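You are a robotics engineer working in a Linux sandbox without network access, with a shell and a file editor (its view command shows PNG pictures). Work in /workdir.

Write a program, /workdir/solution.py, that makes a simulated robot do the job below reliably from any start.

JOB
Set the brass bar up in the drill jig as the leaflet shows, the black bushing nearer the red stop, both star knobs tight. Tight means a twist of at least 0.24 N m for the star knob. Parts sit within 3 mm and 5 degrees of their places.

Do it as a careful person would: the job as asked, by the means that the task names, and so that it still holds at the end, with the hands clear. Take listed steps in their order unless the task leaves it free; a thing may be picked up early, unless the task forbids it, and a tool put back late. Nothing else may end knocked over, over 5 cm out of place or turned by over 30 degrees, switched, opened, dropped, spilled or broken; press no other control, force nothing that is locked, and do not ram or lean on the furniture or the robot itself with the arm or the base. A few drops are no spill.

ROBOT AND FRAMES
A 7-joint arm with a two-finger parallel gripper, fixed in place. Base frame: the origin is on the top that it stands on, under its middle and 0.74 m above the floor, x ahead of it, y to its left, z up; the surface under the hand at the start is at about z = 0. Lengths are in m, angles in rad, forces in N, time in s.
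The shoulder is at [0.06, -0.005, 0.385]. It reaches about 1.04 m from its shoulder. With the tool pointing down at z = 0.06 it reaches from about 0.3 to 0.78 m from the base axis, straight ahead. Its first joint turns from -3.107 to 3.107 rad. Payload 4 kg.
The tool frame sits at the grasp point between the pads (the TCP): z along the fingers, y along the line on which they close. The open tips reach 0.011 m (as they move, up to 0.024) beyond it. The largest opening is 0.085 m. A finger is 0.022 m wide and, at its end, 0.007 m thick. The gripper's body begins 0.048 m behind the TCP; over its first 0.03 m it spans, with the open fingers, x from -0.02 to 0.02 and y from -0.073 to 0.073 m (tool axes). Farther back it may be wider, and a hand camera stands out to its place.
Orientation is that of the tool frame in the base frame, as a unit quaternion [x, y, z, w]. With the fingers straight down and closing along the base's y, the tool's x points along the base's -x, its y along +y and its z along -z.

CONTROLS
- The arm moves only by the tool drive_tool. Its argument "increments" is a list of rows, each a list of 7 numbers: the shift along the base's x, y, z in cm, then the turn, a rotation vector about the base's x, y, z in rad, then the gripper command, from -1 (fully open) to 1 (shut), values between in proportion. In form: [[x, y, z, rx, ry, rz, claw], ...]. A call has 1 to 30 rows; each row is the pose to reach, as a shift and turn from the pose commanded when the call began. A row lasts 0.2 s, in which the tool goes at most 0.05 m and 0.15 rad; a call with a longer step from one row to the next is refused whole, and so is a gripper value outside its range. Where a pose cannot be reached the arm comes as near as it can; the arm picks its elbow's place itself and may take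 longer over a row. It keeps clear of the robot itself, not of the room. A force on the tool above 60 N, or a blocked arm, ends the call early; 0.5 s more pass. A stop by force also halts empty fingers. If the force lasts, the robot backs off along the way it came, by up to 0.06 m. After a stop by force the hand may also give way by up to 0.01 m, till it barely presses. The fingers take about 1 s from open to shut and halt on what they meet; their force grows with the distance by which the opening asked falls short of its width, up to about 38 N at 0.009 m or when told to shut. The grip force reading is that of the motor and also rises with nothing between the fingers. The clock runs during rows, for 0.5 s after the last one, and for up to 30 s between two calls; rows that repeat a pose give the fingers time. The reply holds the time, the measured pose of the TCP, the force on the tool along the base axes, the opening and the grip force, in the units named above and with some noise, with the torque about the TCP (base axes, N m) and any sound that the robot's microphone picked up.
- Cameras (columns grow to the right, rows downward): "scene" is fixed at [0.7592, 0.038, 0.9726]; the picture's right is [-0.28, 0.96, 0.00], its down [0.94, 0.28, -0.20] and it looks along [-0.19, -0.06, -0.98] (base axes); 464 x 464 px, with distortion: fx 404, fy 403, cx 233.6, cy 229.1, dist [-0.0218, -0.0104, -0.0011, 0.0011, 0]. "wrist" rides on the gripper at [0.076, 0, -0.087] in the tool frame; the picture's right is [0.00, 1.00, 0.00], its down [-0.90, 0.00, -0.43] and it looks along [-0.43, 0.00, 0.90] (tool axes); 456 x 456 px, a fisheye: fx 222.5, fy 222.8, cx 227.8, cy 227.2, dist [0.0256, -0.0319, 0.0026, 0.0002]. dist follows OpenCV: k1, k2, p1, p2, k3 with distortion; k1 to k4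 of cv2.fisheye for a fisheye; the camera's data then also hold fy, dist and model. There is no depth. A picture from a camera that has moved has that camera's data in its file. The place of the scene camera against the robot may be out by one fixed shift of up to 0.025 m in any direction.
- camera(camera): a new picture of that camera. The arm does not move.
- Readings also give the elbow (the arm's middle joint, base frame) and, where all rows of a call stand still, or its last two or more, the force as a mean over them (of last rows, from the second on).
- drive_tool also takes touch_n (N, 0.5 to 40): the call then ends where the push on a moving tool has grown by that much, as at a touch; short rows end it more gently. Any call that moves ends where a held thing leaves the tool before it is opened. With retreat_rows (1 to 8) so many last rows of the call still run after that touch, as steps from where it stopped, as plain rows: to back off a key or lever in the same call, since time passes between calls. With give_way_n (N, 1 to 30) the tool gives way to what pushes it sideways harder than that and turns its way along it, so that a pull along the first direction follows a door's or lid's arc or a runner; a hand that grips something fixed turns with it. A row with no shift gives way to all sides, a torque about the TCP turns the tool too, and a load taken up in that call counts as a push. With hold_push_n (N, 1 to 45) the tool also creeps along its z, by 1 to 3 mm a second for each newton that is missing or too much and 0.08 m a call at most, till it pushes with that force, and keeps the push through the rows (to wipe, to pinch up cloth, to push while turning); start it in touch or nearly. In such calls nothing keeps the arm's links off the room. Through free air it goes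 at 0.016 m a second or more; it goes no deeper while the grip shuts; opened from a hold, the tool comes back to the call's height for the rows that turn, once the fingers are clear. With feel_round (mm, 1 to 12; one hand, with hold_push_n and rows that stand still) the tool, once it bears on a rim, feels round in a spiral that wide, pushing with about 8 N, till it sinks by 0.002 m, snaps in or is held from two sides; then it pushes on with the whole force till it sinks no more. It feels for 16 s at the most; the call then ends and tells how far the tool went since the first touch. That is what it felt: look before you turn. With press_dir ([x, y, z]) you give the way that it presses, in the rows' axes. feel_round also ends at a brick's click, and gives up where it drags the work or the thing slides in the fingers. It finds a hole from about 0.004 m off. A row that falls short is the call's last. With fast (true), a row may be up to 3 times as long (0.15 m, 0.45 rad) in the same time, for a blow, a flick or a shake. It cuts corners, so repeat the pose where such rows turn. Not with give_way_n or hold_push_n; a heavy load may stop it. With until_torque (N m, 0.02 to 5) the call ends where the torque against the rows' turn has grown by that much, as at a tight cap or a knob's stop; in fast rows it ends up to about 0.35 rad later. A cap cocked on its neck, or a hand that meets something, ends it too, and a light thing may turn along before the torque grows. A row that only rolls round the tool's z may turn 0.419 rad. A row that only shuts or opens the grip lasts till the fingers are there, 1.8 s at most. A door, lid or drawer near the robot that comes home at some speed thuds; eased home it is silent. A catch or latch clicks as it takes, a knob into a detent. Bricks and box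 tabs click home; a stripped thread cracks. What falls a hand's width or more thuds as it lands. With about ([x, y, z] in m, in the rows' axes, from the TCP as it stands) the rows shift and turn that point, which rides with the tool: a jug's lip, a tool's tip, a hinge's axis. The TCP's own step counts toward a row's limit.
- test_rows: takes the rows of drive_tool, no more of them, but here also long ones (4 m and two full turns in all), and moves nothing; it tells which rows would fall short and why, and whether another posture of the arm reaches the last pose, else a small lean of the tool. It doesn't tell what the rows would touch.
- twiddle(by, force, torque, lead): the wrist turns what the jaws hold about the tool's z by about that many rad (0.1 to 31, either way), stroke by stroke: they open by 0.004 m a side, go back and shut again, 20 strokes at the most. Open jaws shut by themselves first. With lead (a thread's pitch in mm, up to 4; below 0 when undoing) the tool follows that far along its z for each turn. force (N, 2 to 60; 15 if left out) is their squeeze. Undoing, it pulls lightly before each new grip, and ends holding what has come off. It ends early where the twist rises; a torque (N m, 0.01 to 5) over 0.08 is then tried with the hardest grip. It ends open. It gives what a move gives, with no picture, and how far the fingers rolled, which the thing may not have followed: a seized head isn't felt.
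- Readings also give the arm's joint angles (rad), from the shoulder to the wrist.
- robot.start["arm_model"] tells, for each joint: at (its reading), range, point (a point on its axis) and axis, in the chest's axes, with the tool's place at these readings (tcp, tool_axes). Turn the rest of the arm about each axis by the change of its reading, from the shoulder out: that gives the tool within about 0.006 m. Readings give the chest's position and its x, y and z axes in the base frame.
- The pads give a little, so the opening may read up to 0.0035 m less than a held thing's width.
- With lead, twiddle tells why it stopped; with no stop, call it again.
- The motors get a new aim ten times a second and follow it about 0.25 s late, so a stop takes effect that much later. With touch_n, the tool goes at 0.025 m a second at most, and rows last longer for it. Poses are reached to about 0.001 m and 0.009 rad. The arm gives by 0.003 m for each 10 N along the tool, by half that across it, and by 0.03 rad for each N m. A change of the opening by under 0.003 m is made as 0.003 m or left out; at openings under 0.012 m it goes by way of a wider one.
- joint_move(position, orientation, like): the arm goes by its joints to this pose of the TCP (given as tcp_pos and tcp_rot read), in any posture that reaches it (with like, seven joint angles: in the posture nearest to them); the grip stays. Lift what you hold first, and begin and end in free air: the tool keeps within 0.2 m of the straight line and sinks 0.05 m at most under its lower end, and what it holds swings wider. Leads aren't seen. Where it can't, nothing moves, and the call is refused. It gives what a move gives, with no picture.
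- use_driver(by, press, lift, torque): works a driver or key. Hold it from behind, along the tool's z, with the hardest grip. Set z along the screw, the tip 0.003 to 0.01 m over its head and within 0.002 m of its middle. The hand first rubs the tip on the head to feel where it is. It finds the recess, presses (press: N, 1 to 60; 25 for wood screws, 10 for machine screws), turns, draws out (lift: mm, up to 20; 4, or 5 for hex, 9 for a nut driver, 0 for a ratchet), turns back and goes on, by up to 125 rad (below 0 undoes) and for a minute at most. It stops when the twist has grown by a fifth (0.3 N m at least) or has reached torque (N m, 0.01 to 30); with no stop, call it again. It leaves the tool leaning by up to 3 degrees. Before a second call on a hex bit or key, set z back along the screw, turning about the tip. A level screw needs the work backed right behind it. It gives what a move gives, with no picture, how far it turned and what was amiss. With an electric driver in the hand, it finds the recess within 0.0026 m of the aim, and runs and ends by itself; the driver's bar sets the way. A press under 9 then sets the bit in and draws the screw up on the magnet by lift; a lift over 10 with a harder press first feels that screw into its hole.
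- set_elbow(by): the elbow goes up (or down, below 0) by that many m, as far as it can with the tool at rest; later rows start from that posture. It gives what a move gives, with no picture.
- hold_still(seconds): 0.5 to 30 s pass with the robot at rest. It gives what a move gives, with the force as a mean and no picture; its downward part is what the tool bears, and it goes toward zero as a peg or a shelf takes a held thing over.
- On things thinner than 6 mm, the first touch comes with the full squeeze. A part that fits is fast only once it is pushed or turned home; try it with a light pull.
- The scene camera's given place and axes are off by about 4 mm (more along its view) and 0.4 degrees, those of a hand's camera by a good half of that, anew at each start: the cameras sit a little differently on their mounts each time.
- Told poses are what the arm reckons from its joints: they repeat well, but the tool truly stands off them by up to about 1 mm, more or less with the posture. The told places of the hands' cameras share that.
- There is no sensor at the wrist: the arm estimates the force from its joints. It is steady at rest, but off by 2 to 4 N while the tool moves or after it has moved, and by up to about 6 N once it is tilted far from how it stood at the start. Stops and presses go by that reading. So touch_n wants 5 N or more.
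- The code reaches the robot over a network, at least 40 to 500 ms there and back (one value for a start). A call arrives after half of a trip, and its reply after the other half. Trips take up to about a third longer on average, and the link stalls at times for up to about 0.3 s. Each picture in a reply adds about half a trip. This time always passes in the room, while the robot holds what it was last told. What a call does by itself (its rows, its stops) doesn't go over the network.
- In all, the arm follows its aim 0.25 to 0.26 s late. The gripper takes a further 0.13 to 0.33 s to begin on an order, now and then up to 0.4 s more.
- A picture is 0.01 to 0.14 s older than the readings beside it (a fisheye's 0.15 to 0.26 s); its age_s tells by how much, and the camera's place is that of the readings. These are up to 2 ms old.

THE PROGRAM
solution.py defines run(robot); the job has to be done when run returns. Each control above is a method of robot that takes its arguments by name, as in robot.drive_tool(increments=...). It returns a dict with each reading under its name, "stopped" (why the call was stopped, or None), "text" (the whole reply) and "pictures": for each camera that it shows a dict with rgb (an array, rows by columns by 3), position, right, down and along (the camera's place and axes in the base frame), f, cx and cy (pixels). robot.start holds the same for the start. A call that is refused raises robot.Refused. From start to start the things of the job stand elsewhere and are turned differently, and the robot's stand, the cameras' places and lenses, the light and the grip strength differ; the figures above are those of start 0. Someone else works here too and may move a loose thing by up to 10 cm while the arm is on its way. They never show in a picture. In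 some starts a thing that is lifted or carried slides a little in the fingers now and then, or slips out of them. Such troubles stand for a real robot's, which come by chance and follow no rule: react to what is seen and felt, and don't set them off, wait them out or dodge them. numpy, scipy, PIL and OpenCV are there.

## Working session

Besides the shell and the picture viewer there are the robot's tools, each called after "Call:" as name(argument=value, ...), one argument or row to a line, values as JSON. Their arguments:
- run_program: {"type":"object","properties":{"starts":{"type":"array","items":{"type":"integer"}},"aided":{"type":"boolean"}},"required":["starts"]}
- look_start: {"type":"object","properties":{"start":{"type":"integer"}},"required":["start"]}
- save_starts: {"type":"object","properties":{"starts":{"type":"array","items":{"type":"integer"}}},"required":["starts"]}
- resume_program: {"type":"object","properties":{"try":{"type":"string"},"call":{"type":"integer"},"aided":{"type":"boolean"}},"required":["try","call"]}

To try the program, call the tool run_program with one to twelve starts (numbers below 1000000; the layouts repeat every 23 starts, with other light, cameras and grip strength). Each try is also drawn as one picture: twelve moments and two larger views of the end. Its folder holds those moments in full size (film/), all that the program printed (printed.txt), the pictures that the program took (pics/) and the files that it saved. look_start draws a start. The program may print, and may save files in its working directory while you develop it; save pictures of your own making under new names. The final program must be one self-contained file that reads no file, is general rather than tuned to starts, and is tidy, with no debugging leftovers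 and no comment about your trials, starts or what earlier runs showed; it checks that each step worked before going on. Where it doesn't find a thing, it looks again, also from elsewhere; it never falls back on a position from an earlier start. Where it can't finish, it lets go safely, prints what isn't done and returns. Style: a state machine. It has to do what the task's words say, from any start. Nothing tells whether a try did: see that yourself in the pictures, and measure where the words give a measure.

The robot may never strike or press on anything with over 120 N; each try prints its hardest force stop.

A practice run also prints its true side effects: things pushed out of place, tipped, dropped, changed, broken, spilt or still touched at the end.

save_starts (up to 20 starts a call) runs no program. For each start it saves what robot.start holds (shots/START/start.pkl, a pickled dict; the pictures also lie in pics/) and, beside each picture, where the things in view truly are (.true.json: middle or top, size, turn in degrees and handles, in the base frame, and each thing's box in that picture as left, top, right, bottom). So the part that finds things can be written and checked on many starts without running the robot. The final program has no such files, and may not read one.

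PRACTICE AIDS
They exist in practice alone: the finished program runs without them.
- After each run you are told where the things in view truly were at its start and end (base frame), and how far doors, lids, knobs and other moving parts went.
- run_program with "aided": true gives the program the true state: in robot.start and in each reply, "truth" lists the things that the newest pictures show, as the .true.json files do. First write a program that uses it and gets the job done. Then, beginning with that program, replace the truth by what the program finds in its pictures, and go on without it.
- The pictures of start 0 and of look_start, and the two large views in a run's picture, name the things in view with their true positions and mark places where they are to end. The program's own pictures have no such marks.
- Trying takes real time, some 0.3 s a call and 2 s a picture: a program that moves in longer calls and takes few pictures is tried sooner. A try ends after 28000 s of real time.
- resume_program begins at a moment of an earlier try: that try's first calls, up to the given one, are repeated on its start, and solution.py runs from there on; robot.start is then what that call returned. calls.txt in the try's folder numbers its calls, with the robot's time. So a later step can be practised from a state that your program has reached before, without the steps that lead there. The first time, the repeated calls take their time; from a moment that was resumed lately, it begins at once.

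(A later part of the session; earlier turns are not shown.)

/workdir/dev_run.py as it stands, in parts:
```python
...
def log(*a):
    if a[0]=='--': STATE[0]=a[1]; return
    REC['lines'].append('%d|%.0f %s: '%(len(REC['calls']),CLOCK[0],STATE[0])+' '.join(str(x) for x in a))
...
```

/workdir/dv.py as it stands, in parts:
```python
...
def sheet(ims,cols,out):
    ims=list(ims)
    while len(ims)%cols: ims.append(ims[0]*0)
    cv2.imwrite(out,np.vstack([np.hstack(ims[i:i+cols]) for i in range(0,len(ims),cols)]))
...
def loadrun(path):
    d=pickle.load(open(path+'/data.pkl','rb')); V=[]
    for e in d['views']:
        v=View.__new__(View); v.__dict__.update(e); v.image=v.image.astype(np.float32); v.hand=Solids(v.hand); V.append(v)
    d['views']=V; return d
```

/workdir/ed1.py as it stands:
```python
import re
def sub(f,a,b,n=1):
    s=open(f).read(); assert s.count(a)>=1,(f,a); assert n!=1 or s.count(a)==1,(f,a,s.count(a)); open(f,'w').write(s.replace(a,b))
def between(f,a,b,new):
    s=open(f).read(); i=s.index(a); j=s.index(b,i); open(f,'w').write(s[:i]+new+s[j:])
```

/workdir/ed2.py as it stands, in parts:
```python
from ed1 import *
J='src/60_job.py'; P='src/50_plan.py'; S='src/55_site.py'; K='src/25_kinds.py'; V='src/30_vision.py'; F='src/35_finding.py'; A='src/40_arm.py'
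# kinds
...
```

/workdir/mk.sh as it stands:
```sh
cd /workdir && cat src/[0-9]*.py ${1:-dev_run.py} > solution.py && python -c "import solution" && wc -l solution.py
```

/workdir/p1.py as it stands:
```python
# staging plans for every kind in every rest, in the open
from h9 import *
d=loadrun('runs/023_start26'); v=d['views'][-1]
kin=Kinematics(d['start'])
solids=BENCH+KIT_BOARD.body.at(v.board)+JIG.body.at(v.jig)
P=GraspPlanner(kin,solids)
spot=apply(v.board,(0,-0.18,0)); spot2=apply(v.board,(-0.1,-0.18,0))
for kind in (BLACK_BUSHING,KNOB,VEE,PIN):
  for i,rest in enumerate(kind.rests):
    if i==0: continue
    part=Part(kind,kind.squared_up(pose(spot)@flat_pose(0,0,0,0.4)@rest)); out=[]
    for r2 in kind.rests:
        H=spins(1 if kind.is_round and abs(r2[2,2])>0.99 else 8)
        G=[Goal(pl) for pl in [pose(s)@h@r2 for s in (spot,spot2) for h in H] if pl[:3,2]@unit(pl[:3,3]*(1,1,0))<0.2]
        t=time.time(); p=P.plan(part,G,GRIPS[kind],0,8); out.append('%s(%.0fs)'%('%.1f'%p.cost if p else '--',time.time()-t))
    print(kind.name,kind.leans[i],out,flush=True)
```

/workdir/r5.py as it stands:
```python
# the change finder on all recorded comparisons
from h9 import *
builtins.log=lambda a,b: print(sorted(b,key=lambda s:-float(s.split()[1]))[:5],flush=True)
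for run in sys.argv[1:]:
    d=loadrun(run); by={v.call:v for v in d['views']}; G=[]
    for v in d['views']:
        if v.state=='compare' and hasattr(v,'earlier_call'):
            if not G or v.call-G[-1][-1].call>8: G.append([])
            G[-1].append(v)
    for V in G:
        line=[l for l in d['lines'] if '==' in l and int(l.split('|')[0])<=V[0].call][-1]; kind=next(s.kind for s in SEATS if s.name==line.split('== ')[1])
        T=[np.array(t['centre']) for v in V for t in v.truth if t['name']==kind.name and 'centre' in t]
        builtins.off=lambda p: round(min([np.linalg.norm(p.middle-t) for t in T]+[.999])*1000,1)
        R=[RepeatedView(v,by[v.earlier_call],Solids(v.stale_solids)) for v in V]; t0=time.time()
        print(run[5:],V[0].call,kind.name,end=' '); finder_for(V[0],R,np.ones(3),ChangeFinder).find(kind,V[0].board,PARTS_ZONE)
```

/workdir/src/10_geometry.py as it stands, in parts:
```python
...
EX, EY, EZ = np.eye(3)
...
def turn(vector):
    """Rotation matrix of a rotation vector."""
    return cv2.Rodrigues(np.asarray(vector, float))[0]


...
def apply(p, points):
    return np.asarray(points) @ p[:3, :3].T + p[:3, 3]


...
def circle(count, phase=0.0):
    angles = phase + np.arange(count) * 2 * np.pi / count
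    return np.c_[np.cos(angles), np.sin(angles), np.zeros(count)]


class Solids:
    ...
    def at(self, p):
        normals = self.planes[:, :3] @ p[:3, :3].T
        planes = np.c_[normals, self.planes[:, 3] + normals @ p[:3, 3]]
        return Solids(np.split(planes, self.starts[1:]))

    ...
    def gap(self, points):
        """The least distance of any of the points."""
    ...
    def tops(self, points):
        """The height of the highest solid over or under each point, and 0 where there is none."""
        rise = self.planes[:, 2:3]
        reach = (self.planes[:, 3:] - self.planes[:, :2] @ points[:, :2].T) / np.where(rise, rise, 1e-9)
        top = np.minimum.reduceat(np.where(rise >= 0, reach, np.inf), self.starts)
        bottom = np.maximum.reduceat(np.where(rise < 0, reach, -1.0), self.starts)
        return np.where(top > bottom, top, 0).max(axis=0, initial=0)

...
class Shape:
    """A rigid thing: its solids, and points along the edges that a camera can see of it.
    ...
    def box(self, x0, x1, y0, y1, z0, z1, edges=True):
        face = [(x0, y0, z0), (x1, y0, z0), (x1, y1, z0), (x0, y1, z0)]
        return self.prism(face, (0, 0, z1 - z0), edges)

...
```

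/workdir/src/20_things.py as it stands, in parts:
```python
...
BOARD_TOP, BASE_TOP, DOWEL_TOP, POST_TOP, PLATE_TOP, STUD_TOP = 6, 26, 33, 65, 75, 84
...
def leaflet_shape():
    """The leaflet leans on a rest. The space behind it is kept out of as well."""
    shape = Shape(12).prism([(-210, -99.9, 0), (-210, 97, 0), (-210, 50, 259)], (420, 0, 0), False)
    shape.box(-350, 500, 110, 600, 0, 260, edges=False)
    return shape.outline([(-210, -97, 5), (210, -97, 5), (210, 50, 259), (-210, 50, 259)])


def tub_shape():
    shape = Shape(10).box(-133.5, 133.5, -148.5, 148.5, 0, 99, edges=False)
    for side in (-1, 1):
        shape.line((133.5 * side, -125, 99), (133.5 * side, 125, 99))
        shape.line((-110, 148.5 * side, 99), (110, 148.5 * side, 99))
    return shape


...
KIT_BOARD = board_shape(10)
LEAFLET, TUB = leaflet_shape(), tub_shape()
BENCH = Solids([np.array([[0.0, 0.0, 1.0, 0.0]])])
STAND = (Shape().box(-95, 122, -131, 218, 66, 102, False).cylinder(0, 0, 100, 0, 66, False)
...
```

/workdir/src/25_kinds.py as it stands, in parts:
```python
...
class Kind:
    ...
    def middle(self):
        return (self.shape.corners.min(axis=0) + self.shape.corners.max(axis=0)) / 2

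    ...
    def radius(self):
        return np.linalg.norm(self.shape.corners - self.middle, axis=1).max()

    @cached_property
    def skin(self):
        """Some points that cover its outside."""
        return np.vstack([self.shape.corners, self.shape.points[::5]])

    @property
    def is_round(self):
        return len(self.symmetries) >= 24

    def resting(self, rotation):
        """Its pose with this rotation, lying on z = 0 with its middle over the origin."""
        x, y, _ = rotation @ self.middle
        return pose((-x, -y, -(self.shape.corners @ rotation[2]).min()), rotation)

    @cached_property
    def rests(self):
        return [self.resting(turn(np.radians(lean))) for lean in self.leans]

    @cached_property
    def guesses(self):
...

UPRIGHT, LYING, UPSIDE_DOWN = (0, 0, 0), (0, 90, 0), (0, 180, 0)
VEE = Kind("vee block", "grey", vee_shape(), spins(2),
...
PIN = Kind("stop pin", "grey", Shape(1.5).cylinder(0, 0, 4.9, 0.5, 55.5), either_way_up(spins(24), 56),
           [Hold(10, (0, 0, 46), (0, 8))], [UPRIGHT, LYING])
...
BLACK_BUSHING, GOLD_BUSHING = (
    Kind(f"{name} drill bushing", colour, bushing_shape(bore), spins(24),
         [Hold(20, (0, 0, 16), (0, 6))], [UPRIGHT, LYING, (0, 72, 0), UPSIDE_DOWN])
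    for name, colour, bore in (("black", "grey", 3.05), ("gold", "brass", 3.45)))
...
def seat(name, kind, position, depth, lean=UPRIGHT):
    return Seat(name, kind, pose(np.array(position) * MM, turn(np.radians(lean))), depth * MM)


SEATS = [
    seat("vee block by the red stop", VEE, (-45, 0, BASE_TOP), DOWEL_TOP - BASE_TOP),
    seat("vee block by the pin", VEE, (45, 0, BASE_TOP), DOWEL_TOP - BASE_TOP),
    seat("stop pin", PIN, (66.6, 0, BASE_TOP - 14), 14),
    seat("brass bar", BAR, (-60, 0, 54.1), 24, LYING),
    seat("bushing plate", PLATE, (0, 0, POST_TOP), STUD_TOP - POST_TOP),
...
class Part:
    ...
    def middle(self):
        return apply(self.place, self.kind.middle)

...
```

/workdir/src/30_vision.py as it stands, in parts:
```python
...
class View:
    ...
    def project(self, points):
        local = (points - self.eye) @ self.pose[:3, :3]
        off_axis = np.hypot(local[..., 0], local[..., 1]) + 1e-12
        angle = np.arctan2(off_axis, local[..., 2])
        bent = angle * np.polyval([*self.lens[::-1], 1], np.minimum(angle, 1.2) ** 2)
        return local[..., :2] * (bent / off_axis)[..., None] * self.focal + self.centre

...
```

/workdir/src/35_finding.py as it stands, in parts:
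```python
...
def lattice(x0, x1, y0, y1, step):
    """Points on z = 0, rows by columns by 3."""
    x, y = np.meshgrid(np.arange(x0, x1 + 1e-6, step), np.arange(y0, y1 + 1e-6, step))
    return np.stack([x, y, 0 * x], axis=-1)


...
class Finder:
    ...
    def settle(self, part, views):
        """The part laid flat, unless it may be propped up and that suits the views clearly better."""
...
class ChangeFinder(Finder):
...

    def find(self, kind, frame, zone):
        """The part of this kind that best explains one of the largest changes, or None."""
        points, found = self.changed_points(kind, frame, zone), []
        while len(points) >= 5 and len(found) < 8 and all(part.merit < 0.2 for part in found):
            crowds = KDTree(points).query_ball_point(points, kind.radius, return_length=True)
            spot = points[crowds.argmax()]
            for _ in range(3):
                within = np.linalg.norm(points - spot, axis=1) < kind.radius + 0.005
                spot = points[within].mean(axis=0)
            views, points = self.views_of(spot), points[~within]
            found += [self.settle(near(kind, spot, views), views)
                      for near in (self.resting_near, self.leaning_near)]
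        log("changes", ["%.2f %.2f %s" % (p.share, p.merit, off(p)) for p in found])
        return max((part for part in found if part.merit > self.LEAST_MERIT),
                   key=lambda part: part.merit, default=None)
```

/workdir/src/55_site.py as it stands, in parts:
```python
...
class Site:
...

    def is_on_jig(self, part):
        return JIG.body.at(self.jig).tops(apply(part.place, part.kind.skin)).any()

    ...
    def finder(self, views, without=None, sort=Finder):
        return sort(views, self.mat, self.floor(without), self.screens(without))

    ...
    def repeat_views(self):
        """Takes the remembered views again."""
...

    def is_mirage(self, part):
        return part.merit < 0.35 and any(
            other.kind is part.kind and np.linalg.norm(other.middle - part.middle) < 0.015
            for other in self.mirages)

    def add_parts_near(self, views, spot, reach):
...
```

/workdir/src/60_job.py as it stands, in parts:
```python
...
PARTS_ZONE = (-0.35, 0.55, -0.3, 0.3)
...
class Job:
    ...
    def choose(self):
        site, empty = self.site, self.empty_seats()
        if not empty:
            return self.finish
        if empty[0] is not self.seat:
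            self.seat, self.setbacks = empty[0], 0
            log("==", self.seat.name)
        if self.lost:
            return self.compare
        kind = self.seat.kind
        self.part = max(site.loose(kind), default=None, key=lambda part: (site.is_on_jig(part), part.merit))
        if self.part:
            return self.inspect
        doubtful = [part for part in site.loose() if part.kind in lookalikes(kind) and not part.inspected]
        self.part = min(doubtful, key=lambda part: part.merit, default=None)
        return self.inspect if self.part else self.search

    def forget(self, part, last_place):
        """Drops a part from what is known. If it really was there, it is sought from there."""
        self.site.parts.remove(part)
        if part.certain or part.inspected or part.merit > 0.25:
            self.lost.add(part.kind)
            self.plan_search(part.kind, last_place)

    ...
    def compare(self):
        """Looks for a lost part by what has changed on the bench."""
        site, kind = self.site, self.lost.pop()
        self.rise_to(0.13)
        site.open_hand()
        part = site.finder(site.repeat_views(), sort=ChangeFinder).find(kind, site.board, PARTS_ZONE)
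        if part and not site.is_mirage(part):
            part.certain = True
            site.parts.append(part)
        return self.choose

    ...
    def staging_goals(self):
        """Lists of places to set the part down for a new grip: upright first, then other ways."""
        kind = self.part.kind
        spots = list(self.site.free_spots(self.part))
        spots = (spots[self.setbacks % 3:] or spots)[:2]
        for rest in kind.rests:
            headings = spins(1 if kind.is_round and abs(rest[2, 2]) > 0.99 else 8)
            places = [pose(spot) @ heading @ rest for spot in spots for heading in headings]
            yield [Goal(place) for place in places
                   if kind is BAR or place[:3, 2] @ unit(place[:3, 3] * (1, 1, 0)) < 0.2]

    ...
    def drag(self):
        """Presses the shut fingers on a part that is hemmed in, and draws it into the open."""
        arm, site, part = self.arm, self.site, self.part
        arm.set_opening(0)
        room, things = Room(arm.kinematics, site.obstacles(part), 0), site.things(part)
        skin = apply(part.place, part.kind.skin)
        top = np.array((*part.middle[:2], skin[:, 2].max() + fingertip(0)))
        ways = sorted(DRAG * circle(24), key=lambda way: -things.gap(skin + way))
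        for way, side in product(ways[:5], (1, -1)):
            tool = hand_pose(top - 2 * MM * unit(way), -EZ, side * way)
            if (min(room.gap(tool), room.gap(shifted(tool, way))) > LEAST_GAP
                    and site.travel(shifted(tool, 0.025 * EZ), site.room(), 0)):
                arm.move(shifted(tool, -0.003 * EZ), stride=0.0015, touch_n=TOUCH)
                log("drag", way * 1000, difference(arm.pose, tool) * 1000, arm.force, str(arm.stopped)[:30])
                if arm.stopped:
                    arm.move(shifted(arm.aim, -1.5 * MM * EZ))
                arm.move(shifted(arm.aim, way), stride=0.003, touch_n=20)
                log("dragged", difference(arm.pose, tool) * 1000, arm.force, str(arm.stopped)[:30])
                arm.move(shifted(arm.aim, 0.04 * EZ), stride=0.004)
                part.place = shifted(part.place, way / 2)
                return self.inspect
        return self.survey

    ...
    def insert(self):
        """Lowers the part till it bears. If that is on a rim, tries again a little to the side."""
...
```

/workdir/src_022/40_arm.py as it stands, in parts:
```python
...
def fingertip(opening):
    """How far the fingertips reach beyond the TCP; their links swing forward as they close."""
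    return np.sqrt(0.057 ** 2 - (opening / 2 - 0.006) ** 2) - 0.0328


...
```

```bash
cd /workdir && cat > lab.py <<'EOF'
from h9 import *
ims=[]
for run in ('023_start26','023_start38','023_start40','023_start41','023_start45','023_start35'):
    d=loadrun('runs/'+run); V=[v for v in d['views'] if v.state=='survey']; v=V[2]
    P=apply(v.board,lattice(-0.05,0.35,-0.11,-0.03,0.0005)+0.006*EZ)
    im=cv2.remap(v.image[:,:,::-1].copy(),v.project(P).astype(np.float32),None,cv2.INTER_CUBIC)
    im=np.clip(im,0,255).astype(np.uint8)
    cv2.rectangle(im,(int((55+50)*2),int((-84+110)*2)),(int((220+50)*2),int((-58+110)*2)),(0,255,0),1); ims.append(im); del d
sheet(ims,1,'o.png')
EOF
python lab.py
```

```text
(no output)
```

View /workdir/o.png

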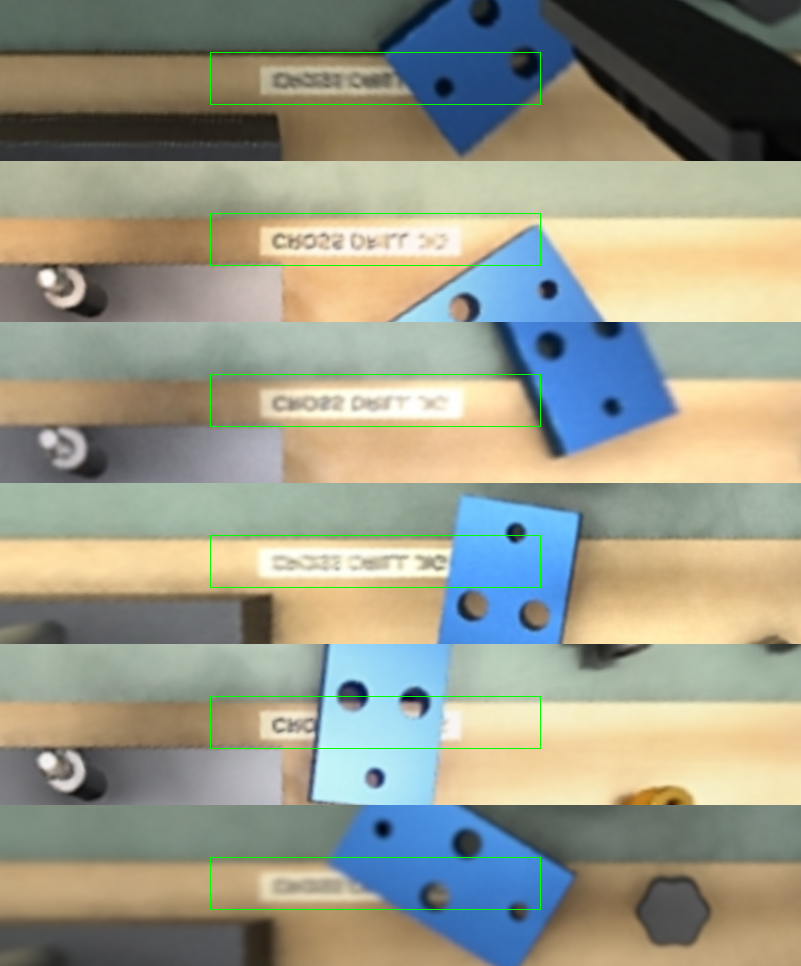

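```bash
cd /workdir && python - <<'EOF'
from ed1 import *
sub('src/20_things.py','''LEAFLET, TUB = leaflet_shape(), tub_shape()
''','''LABEL = Shape().box(70, 190, -77, -63, 0, BOARD_TOP + 10, False).body
LEAFLET, TUB = leaflet_shape(), tub_shape()
''')
sub('src/25_kinds.py','''    @property
    def body(self):
        return self.kind.shape.body.at(self.place)''','''    @property
    def body(self):
        return self.kind.shape.body.at(self.place)

    @property
    def is_real(self):
        return bool(self.seat) or self.certain or self.inspected or self.merit > 0.25''')
sub('src/25_kinds.py','UPRIGHT, LYING, UPSIDE_DOWN = (0, 0, 0), (0, 90, 0), (0, 180, 0)',
 'UPRIGHT, LYING, TOPPLING, UPSIDE_DOWN = (0, 0, 0), (0, 90, 0), (0, 110, 0), (0, 180, 0)')
sub('src/35_finding.py','''    def find(self, kind, frame, zone):
        """The part of this kind that best explains one of the largest changes, or None."""''','''    def find(self, kind, frame, zone, known):
        """The part of this kind, not among the known, that best explains a large change; or None."""''')
sub('src/35_finding.py','''            found += [self.settle(near(kind, spot, views), views)
                      for near in (self.resting_near, self.leaning_near)]
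''','''            for near in (self.resting_near, self.leaning_near):
                part = self.settle(near(kind, spot, views), views)
                if all(np.linalg.norm(part.middle - other.middle) > 0.01 for other in known):
                    found.append(part)
''')
sub('src/55_site.py','''    def is_mirage(self, part):
        return part.merit < 0.35 and any(''','''    def is_mirage(self, part):
        """Whether a find may be the board's label, or is where the fingers have found nothing."""
        if part.kind is PIN and not part.certain and LABEL.at(self.board).gap(part.middle[None]) < 0.004:
            return True
        return part.merit < 0.35 and any(''')
sub('src/55_site.py','''    def is_on_jig(self, part):''','''    def lacks(self, kind):
        return (sum(part.kind is kind and part.is_real for part in self.parts)
                < sum(seat.kind is kind for seat in SEATS))

    def is_on_jig(self, part):''')
sub('src/60_job.py','''        if self.lost:
            return self.compare''','''        self.lost = set(filter(site.lacks, self.lost))
        if self.lost:
            return self.compare''')
sub('src/60_job.py','if part.certain or part.inspected or part.merit > 0.25:','if part.is_real:')
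sub('src/60_job.py','''        part = site.finder(site.repeat_views(), sort=ChangeFinder).find(kind, site.board, PARTS_ZONE)
        if part and not site.is_mirage(part):
            part.certain = True
            site.parts.append(part)
''','''        finder = site.finder(site.repeat_views(), sort=ChangeFinder)
        part = finder.find(kind, site.board, PARTS_ZONE, site.parts)
        if part and not site.is_mirage(part):
            site.parts.append(part)
''')
sub('src/35_finding.py','''                    found.append(part)
        log("changes"''','''                    found.append(replace(part, certain=True))
        log("changes"''')
sub('src/60_job.py','''        for rest in kind.rests:
            headings''','''        rests = list(kind.rests)
        if kind in (BLACK_BUSHING, GOLD_BUSHING):       # too low on its head to be laid down flat
            rests.insert(-1, kind.resting(turn(np.radians(TOPPLING))))
        for rest in rests:
            headings''')
EOF
sed -i 's/find(kind,V\[0\].board,PARTS_ZONE)/find(kind,V[0].board,PARTS_ZONE,[Part(KINDS[n],p) for n,p,s in V[0].parts])/' r5.py
sed -i 's/for kind in (BLACK_BUSHING,KNOB,VEE,PIN)/for kind in (BLACK_BUSHING,)/; s/for r2 in kind.rests:/for r2 in [kind.resting(turn(np.radians(TOPPLING)))]:/' p1.py
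export OMP_NUM_THREADS=1 OPENBLAS_NUM_THREADS=1; python p1.py; grep -n "" runs/023_start35/log.txt | grep -v "stroke\|: jig \|align: step\|found \[\]\|home?\|at grasp\|lift: lift" | awk -F'[:|]' '$2>=530 && $2<=660' | cut -c1-200
```

```text
black drill bushing (0, 90, 0) ['0.2(1s)']
black drill bushing (0, 72, 0) ['0.3(0s)']
black drill bushing (0, 180, 0) ['1.3(1s)']
213:533|1216 check_seat: seated 0.39 0.41 T[ 0.1  0.1 -0.7]/0
215:533|1216 choose: == second star knob
216:539|1226 inspect: inspect star knob [-13.8 176.4  15.9] [-74.5  65.4  73.3] 0.1 0.05 T[  3.6 -15.2   1. ]/62
217:539|1226 inspect: gone
218:539|1226 inspect: found [('star ', 0.27, 0.27, 'T[ 0.5  0.7 -0.6]/62')]
219:564|1292 compare: changes ['0.09 0.03 T[253.  -21.5  -2. ]/62', '0.09 0.03 T[256.  -21.5  -2. ]/62', '0.17 0.08 T[ 10.   10.7 -66. ]/0', '0.18 0.12 T[ 13.2   2.5 -52.2]/0', '0.31 0.09 T[ 0.1  0.6 
220:571|1333 inspect: inspect star knob [ 13.3 -12.7  35.8] [59.  10.  20.8] 0.18 0.14 T[ 17.6 -60.8 -45.7]/0
222:592|1386 survey: found [('star ', 0.37, 0.34, 'T[ 0.7  1.6 -0.6]/62')]
224:605|1413 inspect: inspect star knob [ -6.8 205.8   8.4] [ 51.4 -45.8 -77.6] 0.22 0.22 T[ 0.5  0.3 -0.6]/62
226:605|1413 plan_grasp: plan 1.66 [200.  40.   6.] [-0.   0.1 90.1] open 0.05 tilts [29.5 50. ] grip [-15.3   0.   34.2] [  0. 130.   0.]
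227:610|1427 pick: hover [-0.3  0.4 -0.   0.   0.   1. ] 0.34
229:612|1433 pick: closed 0.0323 20.9 [0.3 1.3 0.7]
232:617|1447 carry: INJECT drop at [163.4  28.3 250.3]
233:619|1451 carry: TROUBLE injected drop of the star knob
234:644|1493 compare: changes ['0.27 0.19 T[ 0.8  0.8 -0.6]/62', '0.15 0.11 T[-0.2  1.2 -2. ]/62', '0.04 0.02 T[-20.1 143.8 -73.6]/0', '0.07 0.04 T[-17.6 131.7 -87.7]/0', '0.08 0.07 T[-18.6   1.4   1.
235:653|1525 inspect: inspect star knob [160.4  25.4  14.5] [ 18.7  76.7 119.5] 0.27 0.21 T[ 0.6  0.9 -0.6]/62
237:653|1525 plan_grasp: plan 0.85 direct open 0.05 tilts [53.1 10. ] grip [ 3.5 -0.  38.5] [ 122.  -122.   -10.7]
238:659|1539 pick: hover [-0.4 -0.5 -0.   0.  -0.  -0.1] 0.38
```

```bash
cd /workdir && grep -n "def tops" -A14 src/10_geometry.py && python - <<'EOF'
from ed1 import *
sub('src/60_job.py','top = np.array((*part.middle[:2], skin[:, 2].max() + fingertip(0)))','top = np.array((*part.middle[:2], part.body.tops(part.middle[None])[0] + fingertip(0)))')
EOF
sh mk.sh && cp -r src src_024
```

```text
110:    def tops(self, points):
111-        """The height of the highest solid over or under each point, and 0 where there is none."""
112-        rise = self.planes[:, 2:3]
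113-        reach = (self.planes[:, 3:] - self.planes[:, :2] @ points[:, :2].T) / np.where(rise, rise, 1e-9)
114-        top = np.minimum.reduceat(np.where(rise >= 0, reach, np.inf), self.starts)
115-        bottom = np.maximum.reduceat(np.where(rise < 0, reach, -1.0), self.starts)
116-        return np.where(top > bottom, top, 0).max(axis=0, initial=0)
117-
118-    def hide(self, points, eye, slack=0.3 * MM):
119-        """Which points are hidden from the eye."""
120-        if not self.solids or not len(points):
121-            return np.zeros(len(points), bool)
122-        if len(points) > 600:
123-            return np.concatenate([self.hide(some, eye, slack)
124-                                   for some in np.array_split(points, len(points) // 300)])
2236 solution.py
```

```bash
cd /workdir && python - <<'EOF'
from ed1 import *
sub('src/60_job.py','''        top = np.array((*part.middle[:2], part.body.tops(part.middle[None])[0] + fingertip(0)))''','''        height = part.body.tops(part.middle + 0.005 * circle(4)).max()
        top = np.array((*part.middle[:2], height + fingertip(0)))''')
EOF
sh mk.sh && rm -rf src_024 && cp -r src src_024
```

```text
2237 solution.py
```

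Call:
run_program(
  starts=[115,116,117,118,119,120,121,122,123,124,125,126],
  aided=true,
)

```text
start 115: the program did not end by itself; ended at 465 s after 250 calls; force stops 0; side effects: none; picture: runs/024_start115/film.png
truly, at the start (base frame, m): vee block middle [0.323, -0.179, 0.02], turned 122.0 degrees; vee block middle [0.296, -0.045, 0.021], turned -23.0 degrees; stop pin middle [0.661, 0.294, 0.034], turned 45.0 degrees; brass bar middle [0.402, 0.206, 0.01], turned -159.0 degrees; bushing plate middle [0.575, 0.041, 0.011], turned 61.0 degrees; black drill bushing middle [0.759, 0.028, 0.011], turned 159.0 degrees; gold drill bushing middle [0.72, 0.296, 0.011], turned -47.0 degrees; star knob middle [0.637, 0.135, 0.019], turned -94.0 degrees; star knob middle [0.609, 0.201, 0.019], turned -179.0 degrees; drill jig leaflet middle [0.286, 0.293, 0.133], turned 45.0 degrees; jig kit board middle [0.502, 0.078, 0.011], turned 45.0 degrees; mower starter handle middle [0.194, 0.451, 0.029], slid to -0.0 (shut 0.0, open 0.45); jig base middle [0.441, -0.044, 0.045], turned 45.0 degrees
truly, at the end (base frame, m): vee block middle [0.409, -0.076, 0.041], turned -135.0 degrees; vee block middle [0.472, -0.013, 0.041], turned 45.0 degrees; stop pin middle [0.488, 0.003, 0.04], turned -45.0 degrees; brass bar middle [0.441, -0.044, 0.054], turned -135.0 degrees; bushing plate middle [0.575, 0.041, 0.011], turned 61.0 degrees; black drill bushing middle [0.759, 0.028, 0.011], turned 159.0 degrees; gold drill bushing middle [0.72, 0.296, 0.011], turned -47.0 degrees; star knob middle [0.637, 0.135, 0.019], turned -94.0 degrees; star knob middle [0.609, 0.201, 0.019], turned -179.0 degrees; jig base middle [0.441, -0.044, 0.045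], turned 45.0 degrees; jig kit board middle [0.502, 0.078, 0.011], turned 45.0 degrees; drill jig leaflet middle [0.286, 0.293, 0.133], turned 45.0 degrees
truly, parts that move: mower starter handle slides from 0 (shut) to 450 (open) mm: -0 at the start, -0 to -0 on the way, -0 at the end

start 116: the simulator could not run this start; take another

start 117: the program ran to its end; ended at 1717 s after 679 calls; force stops 0; side effects: none; picture: runs/024_start117/film.png
truly, at the start (base frame, m): vee block middle [0.303, -0.194, 0.021], turned 80.0 degrees; vee block middle [0.241, -0.11, 0.021], turned -82.0 degrees; stop pin middle [0.626, 0.258, 0.034], turned 45.0 degrees; brass bar middle [0.26, 0.004, 0.016], turned 112.0 degrees; bushing plate middle [0.554, 0.016, 0.011], turned 121.0 degrees; black drill bushing middle [0.726, 0.253, 0.011], turned -82.0 degrees; gold drill bushing middle [0.746, 0.016, 0.011], turned 36.0 degrees; star knob middle [0.839, 0.114, 0.013], turned -158.0 degrees; star knob middle [0.739, 0.11, 0.014], turned -72.0 degrees; jig kit board middle [0.467, 0.043, 0.011], turned 45.0 degrees; drill jig leaflet middle [0.28, 0.279, 0.133], turned 44.0 degrees; jig base middle [0.405, -0.08, 0.045], turned 45.0 degrees
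truly, at the end (base frame, m): vee block middle [0.436, -0.048, 0.041], turned 45.0 degrees; vee block middle [0.373, -0.112, 0.041], turned -135.0 degrees; stop pin middle [0.451, -0.033, 0.04], turned -45.0 degrees; brass bar middle [0.405, -0.079, 0.054], turned -135.0 degrees; bushing plate middle [0.405, -0.08, 0.07], turned 46.0 degrees; black drill bushing middle [0.395, -0.09, 0.076], turned 25.0 degrees; gold drill bushing middle [0.415, -0.069, 0.076], turned 111.0 degrees; star knob middle [0.378, -0.053, 0.088], turned -65.0 degrees; star knob middle [0.432, -0.106, 0.088], turned 138.0 degrees; jig base middle [0.405, -0.08, 0.045], turned 45.0 degrees; jig kit board middle [0.467, 0.043, 0.011], turned 45.0 degrees; drill jig leaflet middle [0.28, 0.279, 0.133], turned 44.0 degrees
lift: a move was stopped: stopped in row 5: the held thing left the tool; the commanded pose is now the measured one
carry: a move was stopped: the held thing left the tool; the commanded pose is now the measured one
677|1716 finish: END [] cpu 236

start 118: the simulator could not run this start; take another

start 119: the program did not end by itself; ended at 561 s after 210 calls; force stops 0; side effects: none; picture: runs/024_start119/film.png
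truly, at the start (base frame, m): vee block middle [0.207, 0.222, 0.015], turned 6.0 degrees; vee block middle [0.135, 0.067, 0.019], turned 39.0 degrees; stop pin middle [0.647, -0.237, 0.034], turned -45.0 degrees; brass bar middle [0.413, 0.097, 0.016], turned 137.0 degrees; bushing plate middle [0.364, -0.237, 0.009], turned 162.0 degrees; black drill bushing middle [0.549, -0.355, 0.017], turned 13.0 degrees; gold drill bushing middle [0.538, -0.424, 0.011], turned -151.0 degrees; star knob middle [0.65, -0.333, 0.016], turned -137.0 degrees; star knob middle [0.532, -0.175, 0.019], turned 83.0 degrees; drill jig leaflet middle [0.556, 0.174, 0.133], turned -43.0 degrees; jig kit board middle [0.431, -0.078, 0.011], turned -45.0 degrees; jig base middle [0.309, -0.016, 0.045], turned -45.0 degrees; mower starter handle middle [0.804, 0.23, 0.029], slid to -0.0 (shut 0.0, open 0.45)
truly, at the end (base frame, m): vee block middle [0.277, 0.015, 0.041], turned -45.0 degrees; vee block middle [0.463, -0.433, 0.012], turned 150.0 degrees; stop pin middle [0.647, -0.237, 0.034], turned -45.0 degrees; brass bar middle [0.413, 0.097, 0.016], turned 137.0 degrees; bushing plate middle [0.364, -0.237, 0.009], turned 162.0 degrees; black drill bushing middle [0.549, -0.355, 0.017], turned 13.0 degrees; gold drill bushing middle [0.538, -0.424, 0.011], turned -151.0 degrees; star knob middle [0.65, -0.333, 0.016], turned -137.0 degrees; star knob middle [0.532, -0.175, 0.019], turned 83.0 degrees; jig base middle [0.309, -0.016, 0.045], turned -45.0 degrees; jig kit board middle [0.431, -0.078, 0.011], turned -45.0 degrees; drill jig leaflet middle [0.556, 0.174, 0.133], turned -43.0 degrees
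truly, parts that move: mower starter handle slides from 0 (shut) to 450 (open) mm: -0 at the start, -0 to -0 on the way, -0 at the end
carry: a move was stopped: the held thing left the tool; the commanded pose is now the measured one
carry: a move was stopped: the held thing left the tool; the commanded pose is now the measured one

start 120: the program ran to its end; ended at 1695 s after 679 calls; force stops 0; side effects: none; picture: runs/024_start120/film.png
truly, at the start (base frame, m): vee block middle [0.229, -0.213, 0.021], turned -19.0 degrees; vee block middle [0.169, -0.172, 0.019], turned 84.0 degrees; stop pin middle [0.555, 0.258, 0.034], turned 45.0 degrees; brass bar middle [0.191, 0.055, 0.01], turned 39.0 degrees; bushing plate middle [0.454, 0.041, 0.011], turned -67.0 degrees; black drill bushing middle [0.635, 0.227, 0.017], turned -26.0 degrees; gold drill bushing middle [0.67, 0.249, 0.011], turned 90.0 degrees; star knob middle [0.64, 0.14, 0.019], turned -109.0 degrees; star knob middle [0.666, 0.031, 0.013], turned 99.0 degrees; jig kit board middle [0.396, 0.043, 0.011], turned 45.0 degrees; jig base middle [0.334, -0.08, 0.045], turned 45.0 degrees
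truly, at the end (base frame, m): vee block middle [0.366, -0.048, 0.041], turned 45.0 degrees; vee block middle [0.302, -0.111, 0.041], turned -135.0 degrees; stop pin middle [0.382, -0.033, 0.04], turned -137.0 degrees; brass bar middle [0.334, -0.08, 0.054], turned 45.0 degrees; bushing plate middle [0.334, -0.08, 0.07], turned 45.0 degrees; black drill bushing middle [0.323, -0.09, 0.076], turned -86.0 degrees; gold drill bushing middle [0.344, -0.069, 0.076], turned -125.0 degrees; star knob middle [0.308, -0.053, 0.088], turned 128.0 degrees; star knob middle [0.361, -0.107, 0.088], turned 142.0 degrees; jig base middle [0.334, -0.08, 0.045], turned 45.0 degrees; jig kit board middle [0.396, 0.043, 0.011], turned 45.0 degrees; drill jig leaflet middle [0.245, 0.298, 0.133], turned 48.0 degrees
lift: a move was stopped: stopped in row 3: the held thing left the tool; the commanded pose is now the measured one
carry: a move was stopped: the held thing left the tool; the commanded pose is now the measured one
pick: the stop pin is not seen where it was
carry: a move was stopped: the held thing left the tool; the commanded pose is now the measured one
679|1695 finish: END [] cpu 279

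start 121: the program ran to its end; ended at 2451 s after 959 calls; force stops 0; side effects: none; picture: runs/024_start121/film.png
truly, at the start (base frame, m): vee block middle [0.14, -0.313, 0.021], turned -48.0 degrees; vee block middle [0.045, -0.28, 0.015], turned 27.0 degrees; stop pin middle [0.675, -0.26, 0.034], turned 0.0 degrees; brass bar middle [0.509, -0.177, 0.016], turned -122.0 degrees; bushing plate middle [0.446, -0.437, 0.01], turned -132.0 degrees; black drill bushing middle [0.591, -0.363, 0.017], turned -77.0 degrees; gold drill bushing middle [0.53, -0.297, 0.017], turned 56.0 degrees; star knob middle [0.587, -0.449, 0.014], turned 25.0 degrees; star knob middle [0.742, -0.326, 0.013], turned 2.0 degrees; jig kit board middle [0.41, -0.3, 0.011], turned 0.0 degrees; drill jig leaflet middle [0.383, 0.004, 0.133], turned 3.0 degrees; jig base middle [0.28, -0.343, 0.045], turned 0.0 degrees
truly, at the end (base frame, m): vee block middle [0.325, -0.343, 0.041], turned 0.0 degrees; vee block middle [0.235, -0.342, 0.041], turned 0.0 degrees; stop pin middle [0.346, -0.342, 0.04], turned -105.0 degrees; brass bar middle [0.28, -0.343, 0.054], turned 0.0 degrees; bushing plate middle [0.28, -0.343, 0.07], turned 180.0 degrees; black drill bushing middle [0.265, -0.343, 0.076], turned -109.0 degrees; gold drill bushing middle [0.295, -0.343, 0.076], turned -40.0 degrees; star knob middle [0.28, -0.381, 0.088], turned 156.0 degrees; star knob middle [0.28, -0.305, 0.088], turned -86.0 degrees; jig base middle [0.28, -0.343, 0.045], turned 0.0 degrees; jig kit board middle [0.41, -0.3, 0.011], turned 0.0 degrees; drill jig leaflet middle [0.383, 0.004, 0.133], turned 3.0 degrees
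pick: the bushing plate is not seen where it was
carry: a move was stopped: the held thing left the tool; the commanded pose is now the measured one
carry: a move was stopped: the held thing left the tool; the commanded pose is now the measured one
lift: a move was stopped: stopped in row 5: the held thing left the tool; the commanded pose is now the measured one
lift: a move was stopped: stopped in row 3: the held thing left the tool; the commanded pose is now the measured one
pick: the star knob is not seen where it was
There is no room to take the star knob.
inspect: the star knob is not where it seemed to be
There is no room to take the star knob.
There is no room to take the star knob.
inspect: the star knob is not where it seemed to be
There is no room to take the star knob.
959|2451 finish: END [] cpu 532

start 122: the program ran to its end; ended at 1379 s after 579 calls; force stops 0; side effects: none; picture: runs/024_start122/film.png
truly, at the start (base frame, m): vee block middle [0.022, -0.243, 0.015], turned -147.0 degrees; vee block middle [0.101, -0.288, 0.021], turned 121.0 degrees; stop pin middle [0.625, -0.26, 0.034], turned 0.0 degrees; brass bar middle [0.27, -0.149, 0.01], turned 7.0 degrees; bushing plate middle [0.377, -0.357, 0.011], turned 20.0 degrees; black drill bushing middle [0.483, -0.379, 0.017], turned -125.0 degrees; gold drill bushing middle [0.661, -0.488, 0.011], turned -32.0 degrees; star knob middle [0.567, -0.346, 0.019], turned -100.0 degrees; star knob middle [0.541, -0.514, 0.013], turned -36.0 degrees; jig base middle [0.23, -0.343, 0.045], turned 0.0 degrees; jig kit board middle [0.36, -0.3, 0.011], turned 0.0 degrees
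truly, at the end (base frame, m): vee block middle [0.275, -0.343, 0.041], turned -180.0 degrees; vee block middle [0.185, -0.343, 0.041], turned -180.0 degrees; stop pin middle [0.297, -0.342, 0.04], turned -165.0 degrees; brass bar middle [0.23, -0.343, 0.054], turned 0.0 degrees; bushing plate middle [0.23, -0.343, 0.07], turned -180.0 degrees; black drill bushing middle [0.214, -0.343, 0.076], turned -170.0 degrees; gold drill bushing middle [0.244, -0.343, 0.076], turned -123.0 degrees; star knob middle [0.23, -0.381, 0.088], turned -83.0 degrees; star knob middle [0.23, -0.305, 0.088], turned -80.0 degrees; jig base middle [0.23, -0.343, 0.045], turned 0.0 degrees; jig kit board middle [0.36, -0.3, 0.011], turned 0.0 degrees; drill jig leaflet middle [0.425, -0.01, 0.133], turned 1.0 degrees
truly, parts that move: mower starter handle slides from 0 (shut) to 450 (open) mm: -0 at the start, -0 to -0 on the way, -0 at the end
pick: the gold drill bushing is not seen where it was
575|1378 finish: END [] cpu 182

start 123: the program did not end by itself; ended at 1310 s after 563 calls; force stops 0; side effects: none; picture: runs/024_start123/film.png
truly, at the start (base frame, m): vee block middle [0.294, -0.086, 0.021], turned 94.0 degrees; vee block middle [0.223, -0.166, 0.015], turned 109.0 degrees; stop pin middle [0.661, 0.294, 0.034], turned 45.0 degrees; brass bar middle [0.428, 0.168, 0.016], turned -14.0 degrees; bushing plate middle [0.628, 0.013, 0.01], turned -141.0 degrees; black drill bushing middle [0.738, 0.176, 0.017], turned -152.0 degrees; gold drill bushing middle [0.733, 0.028, 0.011], turned -57.0 degrees; star knob middle [0.646, 0.168, 0.019], turned -12.0 degrees; star knob middle [0.745, 0.305, 0.013], turned -116.0 degrees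; jig kit board middle [0.502, 0.078, 0.011], turned 45.0 degrees; jig base middle [0.441, -0.044, 0.045], turned 45.0 degrees; drill jig leaflet middle [0.313, 0.305, 0.133], turned 46.0 degrees
truly, at the end (base frame, m): vee block middle [0.409, -0.076, 0.041], turned 45.0 degrees; vee block middle [0.473, -0.013, 0.041], turned 45.0 degrees; stop pin middle [0.487, 0.003, 0.04], turned -45.0 degrees; brass bar middle [0.44, -0.045, 0.054], turned -135.0 degrees; bushing plate middle [0.441, -0.045, 0.07], turned 45.0 degrees; black drill bushing middle [0.43, -0.055, 0.076], turned 178.0 degrees; gold drill bushing middle [0.451, -0.034, 0.076], turned 14.0 degrees; star knob middle [0.414, -0.018, 0.088], turned -105.0 degrees; star knob middle [0.655, -0.03, 0.013], turned -104.0 degrees; jig base middle [0.44, -0.044, 0.045], turned 45.0 degrees; jig kit board middle [0.502, 0.078, 0.011], turned 45.0 degrees; drill jig leaflet middle [0.313, 0.305, 0.133], turned 46.0 degrees
truly, parts that move: mower starter handle slides from 0 (shut) to 450 (open) mm: -0 at the start, -0 to -0 on the way, -0 at the end
carry: a move was stopped: the held thing left the tool; the commanded pose is now the measured one
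carry: a move was stopped: the held thing left the tool; the commanded pose is now the measured one
lift: a move was stopped: stopped in row 5: the held thing left the tool; the commanded pose is now the measured one
carry: a move was stopped: the held thing left the tool; the commanded pose is now the measured one

start 124: the simulator could not run this start; take another

start 125: the program ran to its end; ended at 1512 s after 622 calls; force stops 0; side effects: none; picture: runs/024_start125/film.png
truly, at the start (base frame, m): vee block middle [0.081, -0.262, 0.015], turned -97.0 degrees; vee block middle [0.143, -0.361, 0.021], turned -158.0 degrees; stop pin middle [0.675, -0.26, 0.034], turned 0.0 degrees; brass bar middle [0.241, -0.136, 0.01], turned -11.0 degrees; bushing plate middle [0.47, -0.372, 0.011], turned -100.0 degrees; black drill bushing middle [0.558, -0.537, 0.011], turned -166.0 degrees; gold drill bushing middle [0.733, -0.483, 0.011], turned -112.0 degrees; star knob middle [0.72, -0.318, 0.013], turned 146.0 degrees; star knob middle [0.59, -0.484, 0.013], turned -135.0 degrees; drill jig leaflet middle [0.426, 0.01, 0.133], turned 0.0 degrees; mower starter handle middle [0.456, 0.181, 0.029], slid to -0.0 (shut 0.0, open 0.45); mower bail middle [0.31, 0.327, 0.245], turned to -0.0 degrees (shut 0.0, open 36.0)
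truly, at the end (base frame, m): vee block middle [0.325, -0.343, 0.041], turned 0.0 degrees; vee block middle [0.235, -0.343, 0.041], turned 180.0 degrees; stop pin middle [0.347, -0.343, 0.04], turned -105.0 degrees; brass bar middle [0.28, -0.343, 0.054], turned 180.0 degrees; bushing plate middle [0.28, -0.343, 0.07], turned 179.0 degrees; black drill bushing middle [0.266, -0.343, 0.076], turned 149.0 degrees; gold drill bushing middle [0.295, -0.343, 0.076], turned 113.0 degrees; star knob middle [0.28, -0.381, 0.088], turned 97.0 degrees; star knob middle [0.28, -0.305, 0.088], turned -82.0 degrees; jig base middle [0.28, -0.343, 0.045], turned 0.0 degrees; jig kit board middle [0.41, -0.3, 0.011], turned 0.0 degrees; drill jig leaflet middle [0.426, 0.01, 0.133], turned 0.0 degrees
truly, parts that move: mower starter handle slides from 0 (shut) to 450 (open) mm: -0 at the start, -0 to -0 on the way, -0 at the end; mower bail turns from 0 (shut) to 36 (open) degrees: -0 at the start, -0 to -0 on the way, -0 at the end
calibrate_camera: the jig does not look as expected from close by
There is no room to take the vee block.
622|1512 finish: END [] cpu 300

start 126: the simulator could not run this start; take another
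```

```bash
cd /workdir; free -m; df -h . | tail -1; ls runs | grep 024; for s in 115 119 123; do echo "== $s"; ls -la --time-style=full-iso runs/024_start$s | cut -c24-; tail -3 runs/024_start$s/calls.txt | cut -c1-250; tail -3 runs/024_start$s/printed.txt | cut -c1-250; done; ls -la --time-style=full-iso runs/024_start*/calls.txt | cut -c24-; du -sh runs; dmesg 2>/dev/null | tail -5; cat /sys/fs/cgroup/memory.events 2>/dev/null; cat /sys/fs/cgroup/memory.peak 2>/dev/null
```

```text
               total        used        free      shared  buff/cache   available
Mem:            3984         333        3677          13         195        3651
Swap:              0           0           0
/dev/vda        252G  7.5G   74G  10% /
024_start115
024_start116
024_start117
024_start118
024_start119
024_start120
024_start121
024_start122
024_start123
024_start124
024_start125
== 115

nt    4096 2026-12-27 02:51:53.115352118 +0000 .
nt    4096 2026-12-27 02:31:18.011352118 +0000 ..
nt    5343 1970-01-01 00:00:00.000000000 +0000 calls.txt
nt    4096 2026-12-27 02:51:53.035352118 +0000 film
nt 1024995 1970-01-01 00:00:00.000000000 +0000 film.png
nt    4096 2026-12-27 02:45:46.622023796 +0000 pics
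nt       0 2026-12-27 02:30:22.995352118 +0000 printed.txt
nt  108601 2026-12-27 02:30:22.330986453 +0000 solution.py
248 462.4 s camera
249 464.2 s joint_move
250 465.3 s hold_still
== 119

nt    4096 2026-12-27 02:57:32.923352118 +0000 .
nt    4096 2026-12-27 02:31:18.011352118 +0000 ..
nt    4444 1970-01-01 00:00:00.000000000 +0000 calls.txt
nt    4096 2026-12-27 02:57:32.855352118 +0000 film
nt 1096204 1970-01-01 00:00:00.000000000 +0000 film.png
nt    4096 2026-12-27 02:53:09.447352118 +0000 pics
nt     200 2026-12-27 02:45:40.539352118 +0000 printed.txt
nt  108601 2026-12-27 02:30:20.952932416 +0000 solution.py
207 558.4 s joint_move
208 560.5 s hold_still
209 560.8 s camera
carry: a move was stopped: the held thing left the tool; the commanded pose is now the measured one
carry: a move was stopped: the held thing left the tool; the commanded pose is now the measured one
== 123

nt    4096 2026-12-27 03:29:00.739352118 +0000 .
nt    4096 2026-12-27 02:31:18.011352118 +0000 ..
nt   12410 1970-01-01 00:00:00.000000000 +0000 calls.txt
nt    4096 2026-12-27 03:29:00.563352118 +0000 film
nt 1130198 1970-01-01 00:00:00.000000000 +0000 film.png
nt   12288 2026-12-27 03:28:07.943352118 +0000 pics
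nt     417 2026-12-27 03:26:07.267352118 +0000 printed.txt
nt  108601 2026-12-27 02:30:21.393972427 +0000 solution.py
561 1308.5 s joint_move
562 1309.9 s hold_still
563 1310.1 s camera
carry: a move was stopped: the held thing left the tool; the commanded pose is now the measured one
lift: a move was stopped: stopped in row 5: the held thing left the tool; the commanded pose is now the measured one
carry: a move was stopped: the held thing left the tool; the commanded pose is now the measured one
t  5343 1970-01-01 00:00:00.000000000 +0000 runs/024_start115/calls.txt
t 15142 1970-01-01 00:00:00.000000000 +0000 runs/024_start117/calls.txt
t  4444 1970-01-01 00:00:00.000000000 +0000 runs/024_start119/calls.txt
t 15168 1970-01-01 00:00:00.000000000 +0000 runs/024_start120/calls.txt
t 21558 1970-01-01 00:00:00.000000000 +0000 runs/024_start121/calls.txt
t 12732 1970-01-01 00:00:00.000000000 +0000 runs/024_start122/calls.txt
t 12410 1970-01-01 00:00:00.000000000 +0000 runs/024_start123/calls.txt
t 13811 1970-01-01 00:00:00.000000000 +0000 runs/024_start125/calls.txt
5.7G	runs
```

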